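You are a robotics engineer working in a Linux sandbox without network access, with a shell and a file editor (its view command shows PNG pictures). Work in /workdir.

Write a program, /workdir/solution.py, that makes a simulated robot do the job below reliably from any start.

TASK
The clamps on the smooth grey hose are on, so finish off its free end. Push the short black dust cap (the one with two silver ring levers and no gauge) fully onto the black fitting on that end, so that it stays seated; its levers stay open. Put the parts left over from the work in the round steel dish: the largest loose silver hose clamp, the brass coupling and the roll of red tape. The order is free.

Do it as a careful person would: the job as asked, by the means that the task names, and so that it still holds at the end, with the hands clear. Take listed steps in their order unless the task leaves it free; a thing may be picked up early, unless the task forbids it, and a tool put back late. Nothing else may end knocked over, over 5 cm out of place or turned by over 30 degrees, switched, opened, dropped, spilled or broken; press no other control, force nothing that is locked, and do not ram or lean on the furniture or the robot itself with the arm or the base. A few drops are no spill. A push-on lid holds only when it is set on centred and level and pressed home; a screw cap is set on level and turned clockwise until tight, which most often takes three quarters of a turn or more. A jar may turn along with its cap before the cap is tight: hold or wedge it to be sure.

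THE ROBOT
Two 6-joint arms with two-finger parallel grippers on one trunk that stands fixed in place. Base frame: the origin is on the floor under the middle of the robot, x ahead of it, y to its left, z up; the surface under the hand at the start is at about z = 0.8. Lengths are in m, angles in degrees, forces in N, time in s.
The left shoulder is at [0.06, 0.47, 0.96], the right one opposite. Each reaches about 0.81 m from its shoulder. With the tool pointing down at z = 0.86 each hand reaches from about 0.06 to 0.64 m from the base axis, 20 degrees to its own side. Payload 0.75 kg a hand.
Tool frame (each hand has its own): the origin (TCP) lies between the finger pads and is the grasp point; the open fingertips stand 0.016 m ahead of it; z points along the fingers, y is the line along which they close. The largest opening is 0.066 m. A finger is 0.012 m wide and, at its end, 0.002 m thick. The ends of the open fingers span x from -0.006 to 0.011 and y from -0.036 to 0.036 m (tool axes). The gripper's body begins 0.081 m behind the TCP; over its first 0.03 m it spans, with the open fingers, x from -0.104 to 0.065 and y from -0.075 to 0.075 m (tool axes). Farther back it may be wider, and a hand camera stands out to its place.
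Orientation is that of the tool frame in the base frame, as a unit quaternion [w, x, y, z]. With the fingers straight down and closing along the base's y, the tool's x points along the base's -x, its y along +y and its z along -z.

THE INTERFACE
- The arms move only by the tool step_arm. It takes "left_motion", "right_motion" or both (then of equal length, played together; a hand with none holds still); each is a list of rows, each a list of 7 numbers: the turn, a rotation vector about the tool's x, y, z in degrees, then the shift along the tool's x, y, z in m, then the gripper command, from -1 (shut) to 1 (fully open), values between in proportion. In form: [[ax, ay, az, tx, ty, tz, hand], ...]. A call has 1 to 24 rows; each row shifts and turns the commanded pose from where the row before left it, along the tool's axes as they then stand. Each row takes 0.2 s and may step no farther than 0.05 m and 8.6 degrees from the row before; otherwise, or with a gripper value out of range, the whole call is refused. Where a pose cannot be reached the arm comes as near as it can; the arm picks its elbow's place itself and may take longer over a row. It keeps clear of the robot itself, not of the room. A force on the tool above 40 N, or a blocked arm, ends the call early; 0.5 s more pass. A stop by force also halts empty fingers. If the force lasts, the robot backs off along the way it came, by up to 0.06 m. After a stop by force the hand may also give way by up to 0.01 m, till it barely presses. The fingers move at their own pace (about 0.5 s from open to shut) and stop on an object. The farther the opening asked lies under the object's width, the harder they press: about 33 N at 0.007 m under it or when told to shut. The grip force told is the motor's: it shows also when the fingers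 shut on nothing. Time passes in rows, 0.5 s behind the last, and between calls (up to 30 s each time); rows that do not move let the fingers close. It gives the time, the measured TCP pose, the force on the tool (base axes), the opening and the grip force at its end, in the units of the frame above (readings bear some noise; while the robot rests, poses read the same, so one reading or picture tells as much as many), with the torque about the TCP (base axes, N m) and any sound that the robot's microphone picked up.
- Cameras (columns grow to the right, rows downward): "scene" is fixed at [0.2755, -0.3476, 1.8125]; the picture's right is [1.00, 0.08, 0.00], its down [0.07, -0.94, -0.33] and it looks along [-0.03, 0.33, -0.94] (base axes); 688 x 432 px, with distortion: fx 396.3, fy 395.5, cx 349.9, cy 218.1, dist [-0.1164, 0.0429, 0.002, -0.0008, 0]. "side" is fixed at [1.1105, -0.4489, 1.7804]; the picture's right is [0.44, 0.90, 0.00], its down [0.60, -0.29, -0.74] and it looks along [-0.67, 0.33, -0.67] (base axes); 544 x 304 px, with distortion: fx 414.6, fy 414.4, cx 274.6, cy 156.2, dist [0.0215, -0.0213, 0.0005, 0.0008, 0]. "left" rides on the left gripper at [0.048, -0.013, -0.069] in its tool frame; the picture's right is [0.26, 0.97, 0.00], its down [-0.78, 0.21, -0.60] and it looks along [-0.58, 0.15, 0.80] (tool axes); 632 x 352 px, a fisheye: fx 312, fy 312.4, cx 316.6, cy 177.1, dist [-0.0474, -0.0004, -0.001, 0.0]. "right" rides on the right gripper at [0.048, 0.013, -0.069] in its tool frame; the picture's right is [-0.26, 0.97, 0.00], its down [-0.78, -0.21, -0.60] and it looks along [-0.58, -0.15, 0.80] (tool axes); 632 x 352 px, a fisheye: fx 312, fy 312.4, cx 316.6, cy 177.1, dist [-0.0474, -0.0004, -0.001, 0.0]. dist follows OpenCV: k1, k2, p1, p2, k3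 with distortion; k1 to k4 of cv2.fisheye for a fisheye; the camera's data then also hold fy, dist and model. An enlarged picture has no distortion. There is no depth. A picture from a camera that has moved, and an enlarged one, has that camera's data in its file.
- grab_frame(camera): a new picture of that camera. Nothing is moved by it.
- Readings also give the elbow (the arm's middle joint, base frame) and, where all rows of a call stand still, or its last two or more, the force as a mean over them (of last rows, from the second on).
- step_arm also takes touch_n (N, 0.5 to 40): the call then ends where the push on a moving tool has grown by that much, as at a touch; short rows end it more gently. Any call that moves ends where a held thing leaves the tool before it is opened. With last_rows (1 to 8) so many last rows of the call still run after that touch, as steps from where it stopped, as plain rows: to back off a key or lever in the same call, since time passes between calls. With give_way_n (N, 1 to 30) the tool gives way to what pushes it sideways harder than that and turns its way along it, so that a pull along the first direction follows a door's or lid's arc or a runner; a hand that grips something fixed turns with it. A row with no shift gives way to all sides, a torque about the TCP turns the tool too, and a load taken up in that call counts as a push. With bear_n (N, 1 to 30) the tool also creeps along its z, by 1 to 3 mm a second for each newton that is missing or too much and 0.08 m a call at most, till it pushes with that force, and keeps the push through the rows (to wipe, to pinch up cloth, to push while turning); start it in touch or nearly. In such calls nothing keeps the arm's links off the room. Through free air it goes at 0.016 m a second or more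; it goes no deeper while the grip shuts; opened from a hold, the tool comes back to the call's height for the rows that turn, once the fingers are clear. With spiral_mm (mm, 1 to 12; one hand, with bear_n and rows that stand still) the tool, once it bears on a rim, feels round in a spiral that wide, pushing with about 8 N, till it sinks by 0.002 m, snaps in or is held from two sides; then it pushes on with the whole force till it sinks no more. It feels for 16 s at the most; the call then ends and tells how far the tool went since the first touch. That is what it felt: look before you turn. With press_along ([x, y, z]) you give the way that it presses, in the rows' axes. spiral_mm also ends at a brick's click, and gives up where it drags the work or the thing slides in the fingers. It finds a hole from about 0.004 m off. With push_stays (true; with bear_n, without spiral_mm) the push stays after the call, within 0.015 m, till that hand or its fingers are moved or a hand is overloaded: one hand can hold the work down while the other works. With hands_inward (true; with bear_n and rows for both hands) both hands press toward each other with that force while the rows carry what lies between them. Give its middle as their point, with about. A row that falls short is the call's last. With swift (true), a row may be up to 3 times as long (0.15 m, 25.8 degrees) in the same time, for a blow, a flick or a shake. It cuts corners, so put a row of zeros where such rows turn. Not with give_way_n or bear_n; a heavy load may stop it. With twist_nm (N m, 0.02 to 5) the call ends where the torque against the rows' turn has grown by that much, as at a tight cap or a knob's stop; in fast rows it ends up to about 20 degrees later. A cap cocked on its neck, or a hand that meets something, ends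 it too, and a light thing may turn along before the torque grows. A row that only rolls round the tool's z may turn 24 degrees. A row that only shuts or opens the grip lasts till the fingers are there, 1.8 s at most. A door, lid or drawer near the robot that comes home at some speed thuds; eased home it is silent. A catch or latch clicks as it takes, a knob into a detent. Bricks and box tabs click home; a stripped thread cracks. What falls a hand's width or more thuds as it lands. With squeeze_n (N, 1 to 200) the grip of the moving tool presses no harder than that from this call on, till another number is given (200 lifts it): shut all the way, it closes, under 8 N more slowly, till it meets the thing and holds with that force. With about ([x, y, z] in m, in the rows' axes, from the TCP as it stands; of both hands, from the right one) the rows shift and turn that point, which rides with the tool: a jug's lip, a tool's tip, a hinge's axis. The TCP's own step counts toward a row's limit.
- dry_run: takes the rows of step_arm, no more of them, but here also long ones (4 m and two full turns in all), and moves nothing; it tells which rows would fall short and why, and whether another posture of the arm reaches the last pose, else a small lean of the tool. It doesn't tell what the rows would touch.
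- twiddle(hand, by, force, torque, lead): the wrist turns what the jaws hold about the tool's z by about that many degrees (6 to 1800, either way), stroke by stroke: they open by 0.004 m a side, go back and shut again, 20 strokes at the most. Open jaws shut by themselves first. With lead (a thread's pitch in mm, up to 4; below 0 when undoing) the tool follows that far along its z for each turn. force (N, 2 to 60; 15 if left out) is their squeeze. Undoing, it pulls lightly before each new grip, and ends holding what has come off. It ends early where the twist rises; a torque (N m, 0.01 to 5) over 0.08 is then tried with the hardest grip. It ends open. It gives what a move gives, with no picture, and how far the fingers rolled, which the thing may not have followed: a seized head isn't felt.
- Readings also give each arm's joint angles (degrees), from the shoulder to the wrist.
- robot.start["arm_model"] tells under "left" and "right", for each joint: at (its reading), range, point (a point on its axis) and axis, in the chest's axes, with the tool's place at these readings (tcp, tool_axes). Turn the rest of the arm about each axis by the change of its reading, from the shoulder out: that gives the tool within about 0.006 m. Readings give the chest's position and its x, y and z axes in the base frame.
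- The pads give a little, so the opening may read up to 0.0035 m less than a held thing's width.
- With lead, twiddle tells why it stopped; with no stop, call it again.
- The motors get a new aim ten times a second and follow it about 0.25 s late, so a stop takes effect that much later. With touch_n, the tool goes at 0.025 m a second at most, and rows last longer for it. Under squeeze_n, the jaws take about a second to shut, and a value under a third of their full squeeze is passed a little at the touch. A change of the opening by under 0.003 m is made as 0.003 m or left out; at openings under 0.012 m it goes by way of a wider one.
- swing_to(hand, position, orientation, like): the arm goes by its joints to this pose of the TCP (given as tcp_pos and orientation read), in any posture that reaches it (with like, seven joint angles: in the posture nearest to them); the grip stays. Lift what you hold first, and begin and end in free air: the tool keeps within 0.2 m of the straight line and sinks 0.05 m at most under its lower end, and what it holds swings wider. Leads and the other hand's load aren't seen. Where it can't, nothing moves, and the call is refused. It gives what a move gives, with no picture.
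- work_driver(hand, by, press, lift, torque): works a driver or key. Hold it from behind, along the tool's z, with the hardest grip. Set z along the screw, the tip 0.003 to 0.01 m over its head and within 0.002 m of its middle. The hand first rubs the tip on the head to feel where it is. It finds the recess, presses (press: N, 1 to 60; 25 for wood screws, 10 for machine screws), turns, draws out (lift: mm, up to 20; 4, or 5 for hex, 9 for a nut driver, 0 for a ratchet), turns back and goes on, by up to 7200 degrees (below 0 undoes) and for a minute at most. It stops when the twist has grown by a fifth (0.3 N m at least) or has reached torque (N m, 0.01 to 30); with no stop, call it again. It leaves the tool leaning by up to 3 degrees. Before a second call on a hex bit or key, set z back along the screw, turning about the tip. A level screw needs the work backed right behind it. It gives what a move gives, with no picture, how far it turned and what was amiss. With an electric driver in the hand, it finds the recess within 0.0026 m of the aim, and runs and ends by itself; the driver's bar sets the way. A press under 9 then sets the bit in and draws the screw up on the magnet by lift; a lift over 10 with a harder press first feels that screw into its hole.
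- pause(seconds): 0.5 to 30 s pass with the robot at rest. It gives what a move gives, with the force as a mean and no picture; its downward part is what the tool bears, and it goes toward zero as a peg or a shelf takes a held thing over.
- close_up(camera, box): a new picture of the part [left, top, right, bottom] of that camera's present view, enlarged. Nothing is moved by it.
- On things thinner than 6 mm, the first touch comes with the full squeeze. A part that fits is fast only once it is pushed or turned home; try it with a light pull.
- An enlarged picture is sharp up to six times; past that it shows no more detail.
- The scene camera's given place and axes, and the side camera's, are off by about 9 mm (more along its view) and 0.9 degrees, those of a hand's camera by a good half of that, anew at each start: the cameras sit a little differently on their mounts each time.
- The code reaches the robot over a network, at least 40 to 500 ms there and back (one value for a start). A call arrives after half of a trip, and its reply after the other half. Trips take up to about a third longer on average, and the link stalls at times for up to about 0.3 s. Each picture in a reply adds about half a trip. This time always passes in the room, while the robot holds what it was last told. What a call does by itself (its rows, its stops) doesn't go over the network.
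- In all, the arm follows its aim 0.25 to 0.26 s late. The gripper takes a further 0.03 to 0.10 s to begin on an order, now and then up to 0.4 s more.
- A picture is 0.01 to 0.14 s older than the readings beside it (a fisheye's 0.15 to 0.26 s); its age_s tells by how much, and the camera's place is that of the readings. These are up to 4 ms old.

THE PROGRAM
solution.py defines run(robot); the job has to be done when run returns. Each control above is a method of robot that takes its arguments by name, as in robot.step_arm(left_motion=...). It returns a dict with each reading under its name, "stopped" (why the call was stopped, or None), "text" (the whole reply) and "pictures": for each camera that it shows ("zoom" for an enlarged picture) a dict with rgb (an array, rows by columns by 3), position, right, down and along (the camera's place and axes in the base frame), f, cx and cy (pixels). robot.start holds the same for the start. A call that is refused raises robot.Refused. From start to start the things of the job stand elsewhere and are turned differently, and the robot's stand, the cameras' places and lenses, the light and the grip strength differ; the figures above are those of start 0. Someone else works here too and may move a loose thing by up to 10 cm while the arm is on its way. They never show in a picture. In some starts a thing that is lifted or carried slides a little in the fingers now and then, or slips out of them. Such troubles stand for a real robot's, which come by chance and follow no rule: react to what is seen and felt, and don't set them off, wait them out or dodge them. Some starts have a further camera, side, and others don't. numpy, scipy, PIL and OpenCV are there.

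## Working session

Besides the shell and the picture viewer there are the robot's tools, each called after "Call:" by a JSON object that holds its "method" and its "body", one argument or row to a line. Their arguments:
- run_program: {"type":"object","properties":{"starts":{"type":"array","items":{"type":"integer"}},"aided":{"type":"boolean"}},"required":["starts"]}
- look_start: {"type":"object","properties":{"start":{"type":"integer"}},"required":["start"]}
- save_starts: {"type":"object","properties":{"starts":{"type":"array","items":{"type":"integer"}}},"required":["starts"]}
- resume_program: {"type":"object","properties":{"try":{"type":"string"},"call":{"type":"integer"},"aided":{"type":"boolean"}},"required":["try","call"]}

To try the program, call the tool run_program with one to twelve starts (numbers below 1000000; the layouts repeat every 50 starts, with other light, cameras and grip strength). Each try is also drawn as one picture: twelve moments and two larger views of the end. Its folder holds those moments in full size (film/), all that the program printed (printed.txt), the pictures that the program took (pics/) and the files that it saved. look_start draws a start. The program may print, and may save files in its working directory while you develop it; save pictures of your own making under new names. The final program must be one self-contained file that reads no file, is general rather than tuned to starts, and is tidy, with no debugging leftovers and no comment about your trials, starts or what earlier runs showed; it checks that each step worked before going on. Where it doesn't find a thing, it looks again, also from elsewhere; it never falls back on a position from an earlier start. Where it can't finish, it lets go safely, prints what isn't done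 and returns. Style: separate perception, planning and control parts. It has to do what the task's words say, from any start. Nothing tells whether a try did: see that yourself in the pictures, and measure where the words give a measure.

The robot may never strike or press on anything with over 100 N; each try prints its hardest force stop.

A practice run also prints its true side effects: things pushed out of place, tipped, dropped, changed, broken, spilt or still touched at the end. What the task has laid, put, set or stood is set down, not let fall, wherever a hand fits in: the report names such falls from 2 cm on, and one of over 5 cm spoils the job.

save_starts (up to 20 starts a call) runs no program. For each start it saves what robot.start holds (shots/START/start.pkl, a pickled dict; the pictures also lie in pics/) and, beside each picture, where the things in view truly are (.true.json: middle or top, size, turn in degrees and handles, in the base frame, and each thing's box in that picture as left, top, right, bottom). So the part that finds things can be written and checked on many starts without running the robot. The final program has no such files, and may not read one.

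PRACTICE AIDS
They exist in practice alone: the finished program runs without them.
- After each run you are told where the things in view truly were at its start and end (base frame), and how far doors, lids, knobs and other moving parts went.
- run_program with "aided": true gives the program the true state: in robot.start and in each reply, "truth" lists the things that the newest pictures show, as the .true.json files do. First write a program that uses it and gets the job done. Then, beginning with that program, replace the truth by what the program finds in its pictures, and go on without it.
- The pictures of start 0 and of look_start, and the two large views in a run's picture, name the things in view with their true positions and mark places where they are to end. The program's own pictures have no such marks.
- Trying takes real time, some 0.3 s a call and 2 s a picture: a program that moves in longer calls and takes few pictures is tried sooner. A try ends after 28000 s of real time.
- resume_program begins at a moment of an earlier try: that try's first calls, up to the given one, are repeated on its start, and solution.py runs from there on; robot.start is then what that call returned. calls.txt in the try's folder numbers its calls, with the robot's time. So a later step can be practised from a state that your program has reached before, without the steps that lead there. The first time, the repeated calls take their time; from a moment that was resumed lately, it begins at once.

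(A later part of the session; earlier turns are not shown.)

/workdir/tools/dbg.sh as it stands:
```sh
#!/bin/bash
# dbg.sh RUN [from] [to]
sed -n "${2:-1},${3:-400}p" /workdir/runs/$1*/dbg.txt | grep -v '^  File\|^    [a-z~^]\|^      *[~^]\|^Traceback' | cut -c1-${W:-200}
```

Call:
{"method": "run_program", "body": {
  "starts": [3,13,16,15]
}}

```text
start 3: the program ran to its end; ended at 312 s after 182 calls; force stops 0; side effects: none; picture: runs/033_start3/film.png
truly, at the start (base frame, m): wide hose clamp middle [0.402, 0.062, 0.805], turned -176.0 degrees; steel parts dish middle [0.322, 0.229, 0.821], turned 62.0 degrees; cam adapter middle [0.478, -0.331, 0.817], turned -132.0 degrees; brass coupling middle [0.301, 0.01, 0.814], turned -174.0 degrees; insulating tape middle [0.258, -0.105, 0.809], turned -96.0 degrees; wide clamp screw middle [0.382, 0.048, 0.805], turned to -0.0 degrees (shut 0.0, open 720.0); dust cap first cam lever middle [0.341, -0.036, 0.818], turned to 125.0 degrees (shut 0.0, open 125.0); dust cap middle [0.369, -0.07, 0.818], turned 90.0 degrees; dust cap second cam lever middle [0.341, -0.104, 0.818], turned to 125.0 degrees (shut 0.0, open 125.0); gauge coupler first cam lever middle [0.509, 0.191, 0.818], turned to 0.0 degrees (shut 0.0, open 125.0); nut driver middle [0.528, -0.028, 0.816], turned 94.0 degrees; test valve lever middle [0.516, 0.265, 0.845], turned to 0.0 degrees (shut 0.0, open 90.0); gauge coupler middle [0.532, 0.24, 0.827], turned -177.0 degrees; gauge coupler second cam lever middle [0.56, 0.193, 0.818], turned to 0.0 degrees (shut 0.0, open 125.0); rear clamp screw middle [0.484, -0.359, 0.827], turned to 0.0 degrees (shut 0.0, open 1980.0); hose clamp middle [0.622, 0.31, 0.809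], turned -170.0 degrees
truly, at the end (base frame, m): wide hose clamp middle [0.306, 0.198, 0.819], turned -95.0 degrees; steel parts dish middle [0.321, 0.23, 0.821], turned 62.0 degrees; cam adapter middle [0.478, -0.331, 0.817], turned -132.0 degrees; brass coupling middle [0.353, 0.226, 0.828], turned -111.0 degrees; insulating tape middle [0.308, 0.257, 0.823], turned -80.0 degrees; rear clamp screw middle [0.484, -0.359, 0.827], turned to 0.0 degrees (shut 0.0, open 1980.0); battery plug middle [0.585, 0.537, 0.893], turned 90.0 degrees; front clamp screw middle [0.478, -0.341, 0.805], turned to 0.0 degrees (shut 0.0, open 720.0); pump rocker switch middle [0.581, 0.594, 0.869], turned to -12.0 degrees (shut -12.0, open 12.0); battery isolator knob middle [0.58, 0.661, 0.877], turned to 0.0 degrees (shut 0.0, open 90.0); test valve lever middle [0.516, 0.265, 0.845], turned to 0.0 degrees (shut 0.0, open 90.0); wide clamp screw middle [0.317, 0.176, 0.819], turned to -0.0 degrees (shut 0.0, open 720.0); battery lead middle [0.644, 0.643, 0.987]; worn rubber gasket middle [0.605, 0.45, 0.802], turned 90.0 degrees; outlet hose middle [0.608, -0.318, 0.847]; gauge needle middle [0.533, 0.219, 0.855], turned to 0.0 degrees (shut 0.0, open 270.0)
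truly, parts that move: wide clamp screw turns from 0 (shut) to 720 (open) degrees: -0 at the start, -0 to -0 on the way, -0 at the end; dust cap first cam lever turns from 0 (shut) to 125 (open) degrees: 125 at the start, 125 to 125 on the way, 125 at the end; dust cap second cam lever turns from 0 (shut) to 125 (open) degrees: 125 at the start, 125 to 125 on the way, 125 at the end; gauge coupler first cam lever turns from 0 (shut) to 125 (open) degrees: 0 at the start, 0 to 0 on the way, 0 at the end; test valve lever turns from 0 (shut) to 90 (open) degrees: 0 at the start, 0 to 0 on the way, 0 at the end; gauge coupler second cam lever turns from 0 (shut) to 125 (open) degrees: 0 at the start, 0 to 0 on the way, 0 at the end; rear clamp screw turns from 0 (shut) to 1980 (open) degrees: 0 at the start, 0 to 0 on the way, 0 at the end; pump rocker switch turns from -12 (shut) to 12 (open) degrees: -12 at the start, -12 to -12 on the way, -12 at the end
While dealing with the dust cap: the dust cap slipped out of the right hand.
While dealing with the dust cap: the dust cap is not where it was seen.
While dealing with the dust cap: the dust cap is not where it was seen.
While dealing with the dust cap: the dust cap is not where it was seen.
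While dealing with the dust cap: the dust cap is not where it was seen.
While dealing with the dust cap: the dust cap is not where it was seen.
Not done: the dust cap is not seated on the fitting.

start 13: the program ran to its end; ended at 421 s after 264 calls; force stops 0; side effects: none; picture: runs/033_start13/film.png
truly, at the start (base frame, m): wide hose clamp middle [0.392, 0.05, 0.805], turned 58.0 degrees; steel parts dish middle [0.351, 0.251, 0.821], turned -95.0 degrees; cam adapter middle [0.478, -0.28, 0.817], turned -132.0 degrees; brass coupling middle [0.309, 0.081, 0.814], turned -47.0 degrees; insulating tape middle [0.266, -0.069, 0.809], turned -116.0 degrees; dust cap second cam lever middle [0.341, -0.054, 0.818], turned to 125.0 degrees (shut 0.0, open 125.0); dust cap first cam lever middle [0.341, 0.015, 0.818], turned to 125.0 degrees (shut 0.0, open 125.0); dust cap middle [0.369, -0.02, 0.818], turned 90.0 degrees; wide clamp screw middle [0.393, 0.073, 0.805], turned to -0.0 degrees (shut 0.0, open 720.0); nut driver middle [0.528, 0.022, 0.816], turned 94.0 degrees; gauge coupler first cam lever middle [0.509, 0.241, 0.818], turned to 0.0 degrees (shut 0.0, open 125.0); rear clamp screw middle [0.484, -0.309, 0.827], turned to 0.0 degrees (shut 0.0, open 1980.0); test valve lever middle [0.516, 0.315, 0.845], turned to 0.0 degrees (shut 0.0, open 90.0); gauge coupler middle [0.532, 0.29, 0.827], turned -177.0 degrees; gauge coupler second cam lever middle [0.56, 0.243, 0.818], turned to 0.0 degrees (shut 0.0, open 125.0)
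truly, at the end (base frame, m): wide hose clamp middle [0.326, 0.239, 0.819], turned 24.0 degrees; steel parts dish middle [0.345, 0.259, 0.821], turned -107.0 degrees; cam adapter middle [0.476, -0.284, 0.818], turned -130.0 degrees; brass coupling middle [0.379, 0.245, 0.828], turned 41.0 degrees; insulating tape middle [0.35, 0.291, 0.828], turned -109.0 degrees; wide clamp screw middle [0.34, 0.258, 0.819], turned to 0.0 degrees (shut 0.0, open 720.0); dust cap second cam lever middle [0.452, -0.304, 0.834], turned to 113.7 degrees (shut 0.0, open 125.0); battery plug middle [0.585, 0.588, 0.893], turned 90.0 degrees; rear clamp screw middle [0.484, -0.313, 0.826], turned to 0.0 degrees (shut 0.0, open 1980.0); test valve lever middle [0.516, 0.315, 0.845], turned to 0.0 degrees (shut 0.0, open 90.0); dust cap middle [0.454, -0.261, 0.824], turned 52.0 degrees; pump rocker switch middle [0.581, 0.645, 0.869], turned to -12.0 degrees (shut -12.0, open 12.0); gauge coupler middle [0.532, 0.29, 0.827], turned -177.0 degrees; worn rubber gasket middle [0.605, 0.5, 0.802], turned 90.0 degrees; battery isolator knob middle [0.579, 0.711, 0.877], turned to 0.0 degrees (shut 0.0, open 90.0); dust cap first cam lever middle [0.496, -0.253, 0.811], turned to 125.0 degrees (shut 0.0, open 125.0)
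truly, parts that move: dust cap second cam lever turns from 0 (shut) to 125 (open) degrees: 125 at the start, 113.7 to 125 on the way, 113.7 at the end; dust cap first cam lever turns from 0 (shut) to 125 (open) degrees: 125 at the start, 125 to 125 on the way, 125 at the end; wide clamp screw turns from 0 (shut) to 720 (open) degrees: -0 at the start, -0 to -0 on the way, 0 at the end; gauge coupler first cam lever turns from 0 (shut) to 125 (open) degrees: 0 at the start, 0 to 0 on the way, 0 at the end; rear clamp screw turns from 0 (shut) to 1980 (open) degrees: 0 at the start, 0 to 0 on the way, 0 at the end; test valve lever turns from 0 (shut) to 90 (open) degrees: 0 at the start, 0 to 0 on the way, 0 at the end; gauge coupler second cam lever turns from 0 (shut) to 125 (open) degrees: 0 at the start, 0 to 0 on the way, 0 at the end; pump rocker switch turns from -12 (shut) to 12 (open) degrees: -12 at the start, -12 to -12 on the way, -12 at the end
While dealing with the dust cap: the dust cap slipped out of the left hand.

start 16: the program ran to its end; ended at 404 s after 253 calls; force stops 0; side effects: none; picture: runs/033_start16/film.png
truly, at the start (base frame, m): wide hose clamp middle [0.447, 0.07, 0.805], turned -83.0 degrees; steel parts dish middle [0.394, 0.303, 0.821], turned -22.0 degrees; cam adapter middle [0.478, -0.281, 0.817], turned -132.0 degrees; brass coupling middle [0.32, 0.115, 0.814], turned 25.0 degrees; insulating tape middle [0.296, -0.113, 0.809], turned 14.0 degrees; dust cap second cam lever middle [0.341, -0.054, 0.818], turned to 125.0 degrees (shut 0.0, open 125.0); dust cap middle [0.369, -0.02, 0.818], turned 90.0 degrees; dust cap first cam lever middle [0.341, 0.014, 0.818], turned to 125.0 degrees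 (shut 0.0, open 125.0); nut driver middle [0.528, 0.022, 0.816], turned 94.0 degrees; gauge coupler first cam lever middle [0.509, 0.241, 0.818], turned to 0.0 degrees (shut 0.0, open 125.0); test valve lever middle [0.516, 0.315, 0.845], turned to 0.0 degrees (shut 0.0, open 90.0); gauge coupler middle [0.532, 0.29, 0.827], turned -177.0 degrees; gauge coupler second cam lever middle [0.56, 0.243, 0.818], turned to 0.0 degrees (shut 0.0, open 125.0); outlet hose middle [0.608, -0.268, 0.847]
truly, at the end (base frame, m): wide hose clamp middle [0.391, 0.277, 0.819], turned 38.0 degrees; steel parts dish middle [0.394, 0.302, 0.821], turned -20.0 degrees; cam adapter middle [0.479, -0.291, 0.817], turned -129.0 degrees; brass coupling middle [0.434, 0.296, 0.828], turned 77.0 degrees; insulating tape middle [0.38, 0.327, 0.829], turned 49.0 degrees; wide clamp screw middle [0.399, 0.299, 0.819], turned to 0.0 degrees (shut 0.0, open 720.0); dust cap first cam lever middle [0.457, -0.312, 0.824], turned to 125.0 degrees (shut 0.0, open 125.0); battery plug middle [0.585, 0.587, 0.893], turned 90.0 degrees; test valve lever middle [0.516, 0.315, 0.845], turned to 0.0 degrees (shut 0.0, open 90.0); dust cap middle [0.457, -0.268, 0.821], turned -129.0 degrees; pump rocker switch middle [0.581, 0.644, 0.869], turned to -12.0 degrees (shut -12.0, open 12.0); gauge coupler middle [0.532, 0.29, 0.827], turned -177.0 degrees; dust cap second cam lever middle [0.5, -0.258, 0.817], turned to 125.0 degrees (shut 0.0, open 125.0); worn rubber gasket middle [0.605, 0.5, 0.802], turned 90.0 degrees; battery isolator knob middle [0.58, 0.711, 0.877], turned to 0.0 degrees (shut 0.0, open 90.0); gauge coupler first cam lever middle [0.509, 0.241, 0.818], turned to 0.0 degrees (shut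 0.0, open 125.0)
truly, parts that move: dust cap second cam lever turns from 0 (shut) to 125 (open) degrees: 125 at the start, 125 to 125 on the way, 125 at the end; dust cap first cam lever turns from 0 (shut) to 125 (open) degrees: 125 at the start, 125 to 125 on the way, 125 at the end; gauge coupler first cam lever turns from 0 (shut) to 125 (open) degrees: 0 at the start, 0 to 0 on the way, 0 at the end; test valve lever turns from 0 (shut) to 90 (open) degrees: 0 at the start, 0 to 0 on the way, 0 at the end; gauge coupler second cam lever turns from 0 (shut) to 125 (open) degrees: 0 at the start, 0 to 0 on the way, 0 at the end; pump rocker switch turns from -12 (shut) to 12 (open) degrees: -12 at the start, -12 to -12 on the way, -12 at the end; battery isolator knob turns from 0 (shut) to 90 (open) degrees: 0 at the start, 0 to 0 on the way, 0 at the end; rear clamp screw turns from 0 (shut) to 1980 (open) degrees: 0 at the start, 0 to 0 on the way, 0 at the end
While dealing with the dust cap: the hose fitting slipped out of the right hand.

start 15: the program ran to its end; ended at 535 s after 334 calls; force stops 0; side effects: none; picture: runs/033_start15/film.png
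truly, at the start (base frame, m): wide hose clamp middle [0.456, 0.083, 0.805], turned -35.0 degrees; steel parts dish middle [0.37, 0.313, 0.821], turned 12.0 degrees; cam adapter middle [0.478, -0.23, 0.817], turned -132.0 degrees; brass coupling middle [0.277, 0.115, 0.814], turned -6.0 degrees; insulating tape middle [0.325, -0.072, 0.809], turned 38.0 degrees; dust cap second cam lever middle [0.341, -0.004, 0.818], turned to 125.0 degrees (shut 0.0, open 125.0); dust cap middle [0.369, 0.03, 0.818], turned 90.0 degrees; dust cap first cam lever middle [0.341, 0.065, 0.818], turned to 125.0 degrees (shut 0.0, open 125.0); rear clamp screw middle [0.484, -0.259, 0.827], turned to 0.0 degrees (shut 0.0, open 1980.0); nut driver middle [0.528, 0.072, 0.816], turned 94.0 degrees; gauge coupler first cam lever middle [0.509, 0.291, 0.818], turned to 0.0 degrees (shut 0.0, open 125.0); outlet hose middle [0.608, -0.218, 0.847]; test valve lever middle [0.516, 0.365, 0.845], turned to 0.0 degrees (shut 0.0, open 90.0); gauge coupler middle [0.532, 0.34, 0.827], turned -177.0 degrees; gauge coupler second cam lever middle [0.56, 0.293, 0.818], turned to 0.0 degrees (shut 0.0, open 125.0); timber offcut middle [0.64, -0.214, 0.818], turned 90.0 degrees
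truly, at the end (base frame, m): wide hose clamp middle [0.362, 0.283, 0.819], turned -100.0 degrees; steel parts dish middle [0.367, 0.318, 0.821], turned 14.0 degrees; cam adapter middle [0.481, -0.242, 0.817], turned -129.0 degrees; brass coupling middle [0.398, 0.324, 0.828], turned 85.0 degrees; insulating tape middle [0.354, 0.346, 0.823], turned 70.0 degrees; test valve lever middle [0.516, 0.365, 0.845], turned to 0.0 degrees (shut 0.0, open 90.0); battery plug middle [0.585, 0.638, 0.893], turned 90.0 degrees; dust cap first cam lever middle [0.459, -0.263, 0.826], turned to 125.0 degrees (shut 0.0, open 125.0); gauge coupler middle [0.532, 0.34, 0.827], turned -177.0 degrees; gauge coupler first cam lever middle [0.509, 0.291, 0.818], turned to 0.0 degrees (shut 0.0, open 125.0); pump rocker switch middle [0.581, 0.695, 0.869], turned to -12.0 degrees (shut -12.0, open 12.0); dust cap middle [0.458, -0.218, 0.82], turned -129.0 degrees; worn rubber gasket middle [0.605, 0.55, 0.802], turned 90.0 degrees; gauge coupler second cam lever middle [0.56, 0.293, 0.818], turned to 0.0 degrees (shut 0.0, open 125.0); hose clamp middle [0.622, 0.411, 0.809], turned -170.0 degrees; dust cap second cam lever middle [0.502, -0.21, 0.815], turned to 125.0 degrees (shut 0.0, open 125.0)
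truly, parts that move: dust cap second cam lever turns from 0 (shut) to 125 (open) degrees: 125 at the start, 125 to 125 on the way, 125 at the end; dust cap first cam lever turns from 0 (shut) to 125 (open) degrees: 125 at the start, 124.9 to 125 on the way, 125 at the end; rear clamp screw turns from 0 (shut) to 1980 (open) degrees: 0 at the start, 0 to 1.4 on the way, 1.4 at the end; gauge coupler first cam lever turns from 0 (shut) to 125 (open) degrees: 0 at the start, 0 to 0 on the way, 0 at the end; test valve lever turns from 0 (shut) to 90 (open) degrees: 0 at the start, 0 to 0 on the way, 0 at the end; gauge coupler second cam lever turns from 0 (shut) to 125 (open) degrees: 0 at the start, 0 to 0 on the way, 0 at the end; pump outlet clamp screw turns from 0 (shut) to 720 (open) degrees: 630 at the start, 630 to 630 on the way, 630 at the end; pump rocker switch turns from -12 (shut) to 12 (open) degrees: -12 at the start, -12 to -12 on the way, -12 at the end
While dealing with the dust cap: the right hand lost sight of the dust cap.
While dealing with the dust cap: the left hand lost sight of the dust cap.
```

View /workdir/runs/033_start3/film.png

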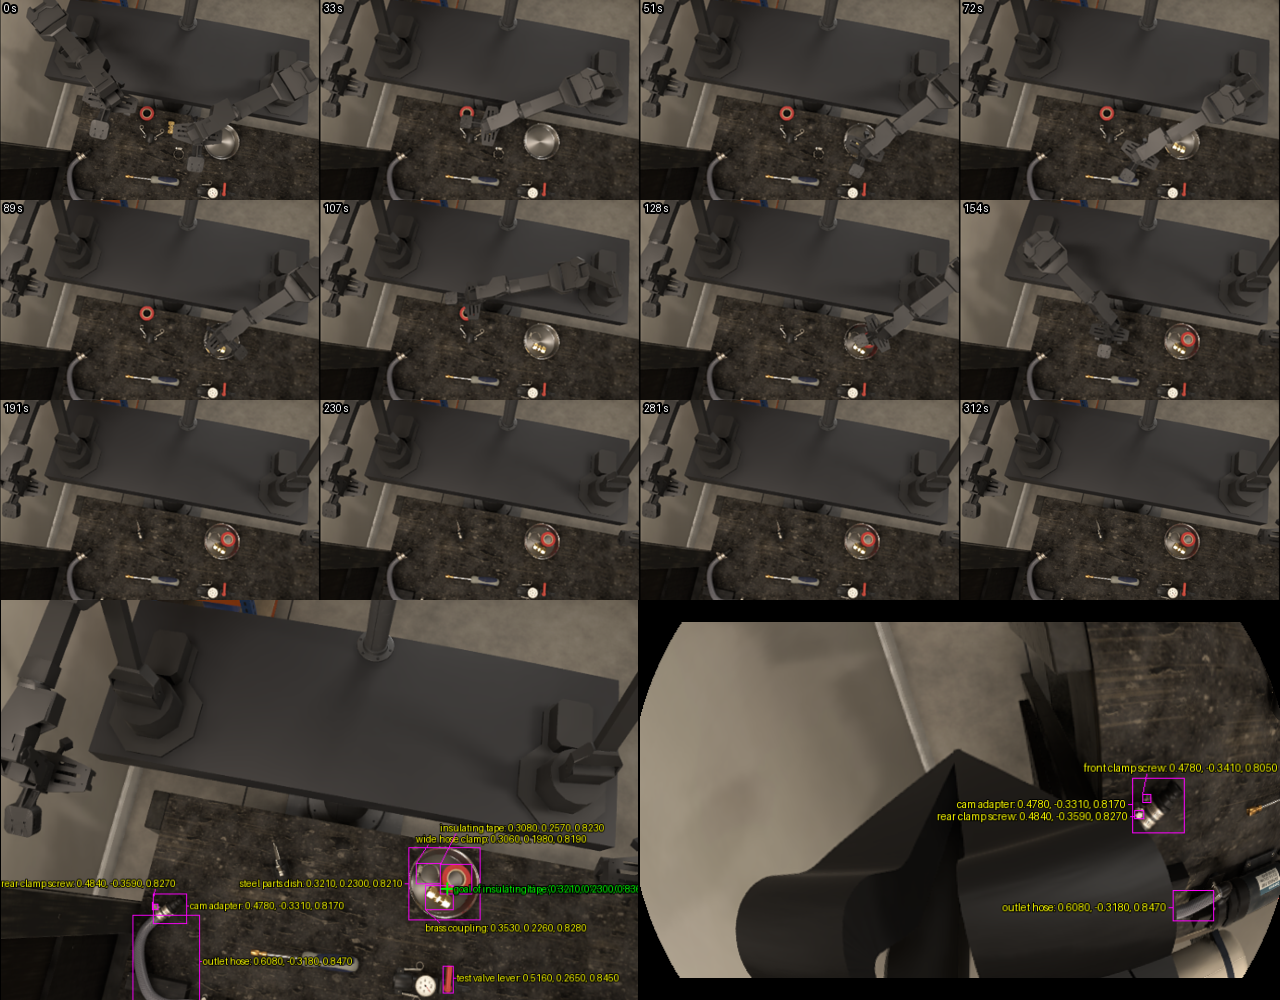

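```bash
cd /workdir; ls runs/033_start3 runs/033_start3/pics | head -120; W=170 tools/dbg.sh 033_start3 | tail -70
```

```text
runs/033_start3:
calls.txt
dbg.txt
film
film.png
fit001.jpg
fit002.jpg
fit003.jpg
fit004.jpg
fit005.jpg
fit006.jpg
fit007.jpg
fit008.jpg
fit009.jpg
fit010.jpg
fit011.jpg
fit012.jpg
fit013.jpg
fit014.jpg
fit015.jpg
fit016.jpg
fit017.jpg
fit018.jpg
fit019.jpg
fit020.jpg
fit021.jpg
fit022.jpg
fit023.jpg
fit024.jpg
fit025.jpg
fit026.jpg
fit027.jpg
fit028.jpg
fit029.jpg
fit030.jpg
fit031.jpg
fit032.jpg
log.pkl
pics
printed.txt
solution.py

runs/033_start3/pics:
000_left.json
000_left.png
000_right.json
000_right.png
000_scene.json
000_scene.png
000_side.json
000_side.png
001_left.json
001_left.png
002_right.json
002_right.png
005_zoom.json
005_zoom.png
006_zoom.json
006_zoom.png
007_zoom.json
007_zoom.png
010_left.json
010_left.png
012_zoom.json
012_zoom.png
018_zoom.json
018_zoom.png
021_zoom.json
021_zoom.png
030_zoom.json
030_zoom.png
043_zoom.json
043_zoom.png
044_zoom.json
044_zoom.png
046_left.json
046_left.png
050_zoom.json
050_zoom.png
053_zoom.json
053_zoom.png
056_zoom.json
056_zoom.png
062_zoom.json
062_zoom.png
075_zoom.json
075_zoom.png
076_zoom.json
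076_zoom.png
079_left.json
079_left.png
082_zoom.json
082_zoom.png
085_zoom.json
085_zoom.png
088_zoom.json
088_zoom.png
094_zoom.json
094_zoom.png
109_zoom.json
109_zoom.png
110_zoom.json
110_zoom.png
114_right.json
114_right.png
118_zoom.json
118_zoom.png
119_zoom.json
119_zoom.png
122_zoom.json
122_zoom.png
126_zoom.json
126_zoom.png
135_zoom.json
135_zoom.png
136_zoom.json
136_zoom.png
137_zoom.json
137_zoom.png
138_zoom.json
  fit17  score 0.75 moved [-0.2 -0.5  2.1] [ 0.1  0.2 -0. ] at [ 0.26  -0.11   0.799] yaw 0.0 pitch 1.9
     [75] close_on: L p[ 0.235 -0.112  0.822] off[-3. -1. -2.] w13.7 q[73. 50. 59.  0. 54. -7.] s0.553 lean 17 twist -7 err [0.1 0.  0.6] fz1
  fit18  score 0.51 moved [ 3.1  5.5 -0.8] [ 0.6  0.3 -0. ] at [0.326 0.233 0.799] yaw -0.0 pitch 0.4
     [86] lower: True(0.296 0.252 0.839 y120 p-10)[ 0.1 -1.6  4.1]
     [87] let_go: L p[0.294 0.254 0.837] off[-2.  6. -8.] w25.5 q[ 41.   5. 132.   6.  34. -24.] s0.298
  fit19  score 0.69 moved [-1.1 -3.8  0.8] [ 0.1 -0.3 -0. ] at [0.325 0.229 0.8  ] yaw -0.0 pitch 0.6
  fit20  score 0.59 moved [-4.1 -2.2 -6.9] [-5.3 -2.1  2.2] at [0.312 0.256 0.813] yaw 21.8 pitch 1.3
     [92] look_in_dish: coupling(0.029 -0.007 0.813 y84 p1) clamp(-0.017 -0.019 0.820 y-110 p0) tape(-0.013 0.027 0.813 y22 p1)
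[92] hand_over 
[93] inspect R cap
     [95] spot: {cap: 0.71}(0.336 -0.056 0.818 y174 p0)
  fit21  score 0.19 moved [-1.7 13.1 -3. ] [3.8 0.9 4.4] at [ 0.336 -0.069  0.815] yaw 178.4 pitch -0.7
  fit22  score 0.44 moved [-1.7 14.4 -4.5] [-2.7 -4.1  5.4] at [ 0.336 -0.07   0.814] yaw 179.5 pitch 4.0
  fit23  score 0.43 moved [-4.5  1.3  4.3] [-0.5  0.7 -0.9] at [ 0.341 -0.072  0.817] yaw 178.6 pitch 3.3
  fit24  score 0.41 moved [-2.1  0.4  1. ] [-0.3  0.3 -0.2] at [ 0.343 -0.072  0.818] yaw 178.3 pitch 3.1
     [108] close_on: R p[ 0.378 -0.073  0.822] off[ 1. -1. -6.] w36.0 q[ 55.  34.  89. -14.  47.  67.] s0.471 lean 15 twist -58 err [ 1.3  0.  -1.2] fz2
FAULT drop right
   MISHAP in hand_over the dust cap slipped out of the right hand
While dealing with the dust cap: the dust cap slipped out of the right hand.
[111] look_round [cap fitting] [cap]
     [115] search: {fitting: 0.91, cap: 0.61} dish(0.325 0.229 0.800 y-0 p1) fitting(0.456 -0.318 0.821 y136 p5)
     [118] search: {cap: 0.55} dish(0.325 0.229 0.800 y-0 p1) fitting(0.456 -0.318 0.821 y136 p5)
     [120] search: {cap: 0.68} dish(0.325 0.229 0.800 y-0 p1) fitting(0.456 -0.318 0.821 y136 p5) cap(0.520 0.205 0.818 y-36 p0)
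[121] hand_over 
[121] inspect L cap
   MISHAP in spot the dust cap is not where it was seen
While dealing with the dust cap: the dust cap is not where it was seen.
[123] look_round [cap fitting] [cap]
     [127] search: {cap: 0.61, fitting: 0.92} dish(0.325 0.229 0.800 y-0 p1) fitting(0.456 -0.318 0.821 y136 p5)
     [130] search: {cap: 0.55} dish(0.325 0.229 0.800 y-0 p1) fitting(0.456 -0.318 0.821 y136 p5)
     [132] search: {cap: 0.66} dish(0.325 0.229 0.800 y-0 p1) fitting(0.456 -0.318 0.821 y136 p5) cap(0.521 0.206 0.818 y-36 p0)
[133] hand_over 
[133] inspect L cap
   MISHAP in spot the dust cap is not where it was seen
While dealing with the dust cap: the dust cap is not where it was seen.
  fit25  score 0.66 moved [-6.7  0.5 -1.1] [-0.6  0.  -0. ] at [0.318 0.229 0.798] yaw -0.0 pitch 0.6
  fit26  score 0.66 moved [ 1.1 -8.8  0.1] [ -0.   -1.3 -23.3] at [0.357 0.223 0.813] yaw 60.8 pitch 1.7
  fit27  score 0.42 moved [ 4.1  6.9 -0.5] [ 0.  -0.6 10.8] at [0.306 0.204 0.82 ] yaw -99.1 pitch 1.3
  fit28  score 0.58 moved [ 6.3 -3.  -0.1] [-0.1  0.1  3.6] at [0.312 0.256 0.813] yaw 25.3 pitch 1.2
     [140] look_in_dish: coupling(0.038 -0.007 0.813 y61 p2) clamp(-0.012 -0.026 0.820 y-99 p1) tape(-0.006 0.027 0.813 y25 p1)
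[140] look_round [cap fitting] [cap]
     [144] search: {cap: 0.61, fitting: 0.91} dish(0.318 0.229 0.798 y-0 p1) fitting(0.456 -0.318 0.821 y136 p5)
     [147] search: {cap: 0.55} dish(0.318 0.229 0.798 y-0 p1) fitting(0.456 -0.318 0.821 y136 p5)
     [149] search: {cap: 0.67} dish(0.318 0.229 0.798 y-0 p1) fitting(0.456 -0.318 0.821 y136 p5) cap(0.522 0.215 0.818 y-36 p0)
[150] hand_over 
[150] inspect L cap
   MISHAP in spot the dust cap is not where it was seen
While dealing with the dust cap: the dust cap is not where it was seen.
[152] look_round [cap fitting] [cap]
     [156] search: {cap: 0.61, fitting: 0.92} dish(0.318 0.229 0.798 y-0 p1) fitting(0.456 -0.318 0.821 y136 p5)
     [159] search: {cap: 0.55} dish(0.318 0.229 0.798 y-0 p1) fitting(0.456 -0.318 0.821 y136 p5)
     [161] search: {cap: 0.68} dish(0.318 0.229 0.798 y-0 p1) fitting(0.456 -0.318 0.821 y136 p5) cap(0.520 0.204 0.818 y-36 p0)
[162] hand_over 
[162] inspect L cap
   MISHAP in spot the dust cap is not where it was seen
While dealing with the dust cap: the dust cap is not where it was seen.
[164] look_round [cap fitting] [cap]
     [168] search: {cap: 0.61, fitting: 0.92} dish(0.318 0.229 0.798 y-0 p1) fitting(0.456 -0.318 0.821 y136 p5)
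     [171] search: {cap: 0.55} dish(0.318 0.229 0.798 y-0 p1) fitting(0.456 -0.318 0.821 y136 p5)
     [173] search: {cap: 0.66} dish(0.318 0.229 0.798 y-0 p1) fitting(0.456 -0.318 0.821 y136 p5) cap(0.521 0.209 0.818 y-36 p0)
[174] hand_over 
[174] inspect L cap
   MISHAP in spot the dust cap is not where it was seen
While dealing with the dust cap: the dust cap is not where it was seen.
  fit29  score 0.68 moved [ 0.1 -0.  -0.2] [-0.1 -0.1 -0. ] at [0.318 0.229 0.798] yaw -0.0 pitch 0.7
  fit30  score 0.72 moved [-1.7 -0.8 -2.8] [0.1 0.6 0.2] at [0.357 0.221 0.811] yaw 61.0 pitch 1.1
  fit31  score 0.51 moved [ 1.3 -0.1 -2.4] [-0.9  0.6  0.7] at [0.306 0.202 0.818] yaw -98.4 pitch 0.7
  fit32  score 0.61 moved [-0.6 -0.1 -0.5] [-0.4 -0.1  1. ] at [0.312 0.256 0.812] yaw 26.3 pitch 1.3
     [181] look_in_dish: coupling(0.038 -0.008 0.811 y61 p1) clamp(-0.012 -0.027 0.818 y-98 p1) tape(-0.007 0.026 0.812 y26 p1)
Not done: the dust cap is not seated on the fitting.
```

```bash
cd /workdir; ls runs/033_start3/pics | tail -90 | grep png | tr '\n' ' '; python3 - <<'E'
import cv2, numpy as np
d='runs/033_start3/pics/'
import glob
fs=sorted(glob.glob(d+'*.png'))
sel=[f for f in fs if 135<=int(f.split('/')[-1][:3])<=146]
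ims=[]
for f in sel:
    im=cv2.imread(f); s=400/im.shape[0]; im=cv2.resize(im,None,fx=s,fy=s)
    cv2.putText(im,f.split('/')[-1],(5,20),0,0.6,(0,255,255),1)
    ims.append(im)
W=1600
rows=[];cur=[];w=0
for im in ims:
    if w+im.shape[1]>W: rows.append(cur);cur=[];w=0
    cur.append(im);w+=im.shape[1]
rows.append(cur)
out=np.vstack([np.hstack(r+[np.zeros((400,W-sum(i.shape[1] for i in r),3),np.uint8)]) for r in rows])
cv2.imwrite('v/a.png',out)
E
```

```text
138_zoom.png 140_zoom.png 141_zoom.png 143_left.png 147_left.png 149_zoom.png 150_zoom.png 151_zoom.png 152_zoom.png 154_zoom.png 155_zoom.png 157_left.png 161_left.png 163_zoom.png 164_zoom.png 165_zoom.png 166_zoom.png 169_zoom.png 170_zoom.png 171_zoom.png 172_zoom.png 173_zoom.png 174_zoom.png 177_left.png 180_left.png 182_zoom.png 183_zoom.png 184_zoom.png 185_zoom.png 187_zoom.png 188_zoom.png 190_left.png 193_left.png 196_zoom.png 197_zoom.png 198_zoom.png 199_zoom.png 200_zoom.png 201_zoom.png 204_left.png 207_left.png 209_zoom.png 210_zoom.png 211_zoom.png 212_zoom.png 
```

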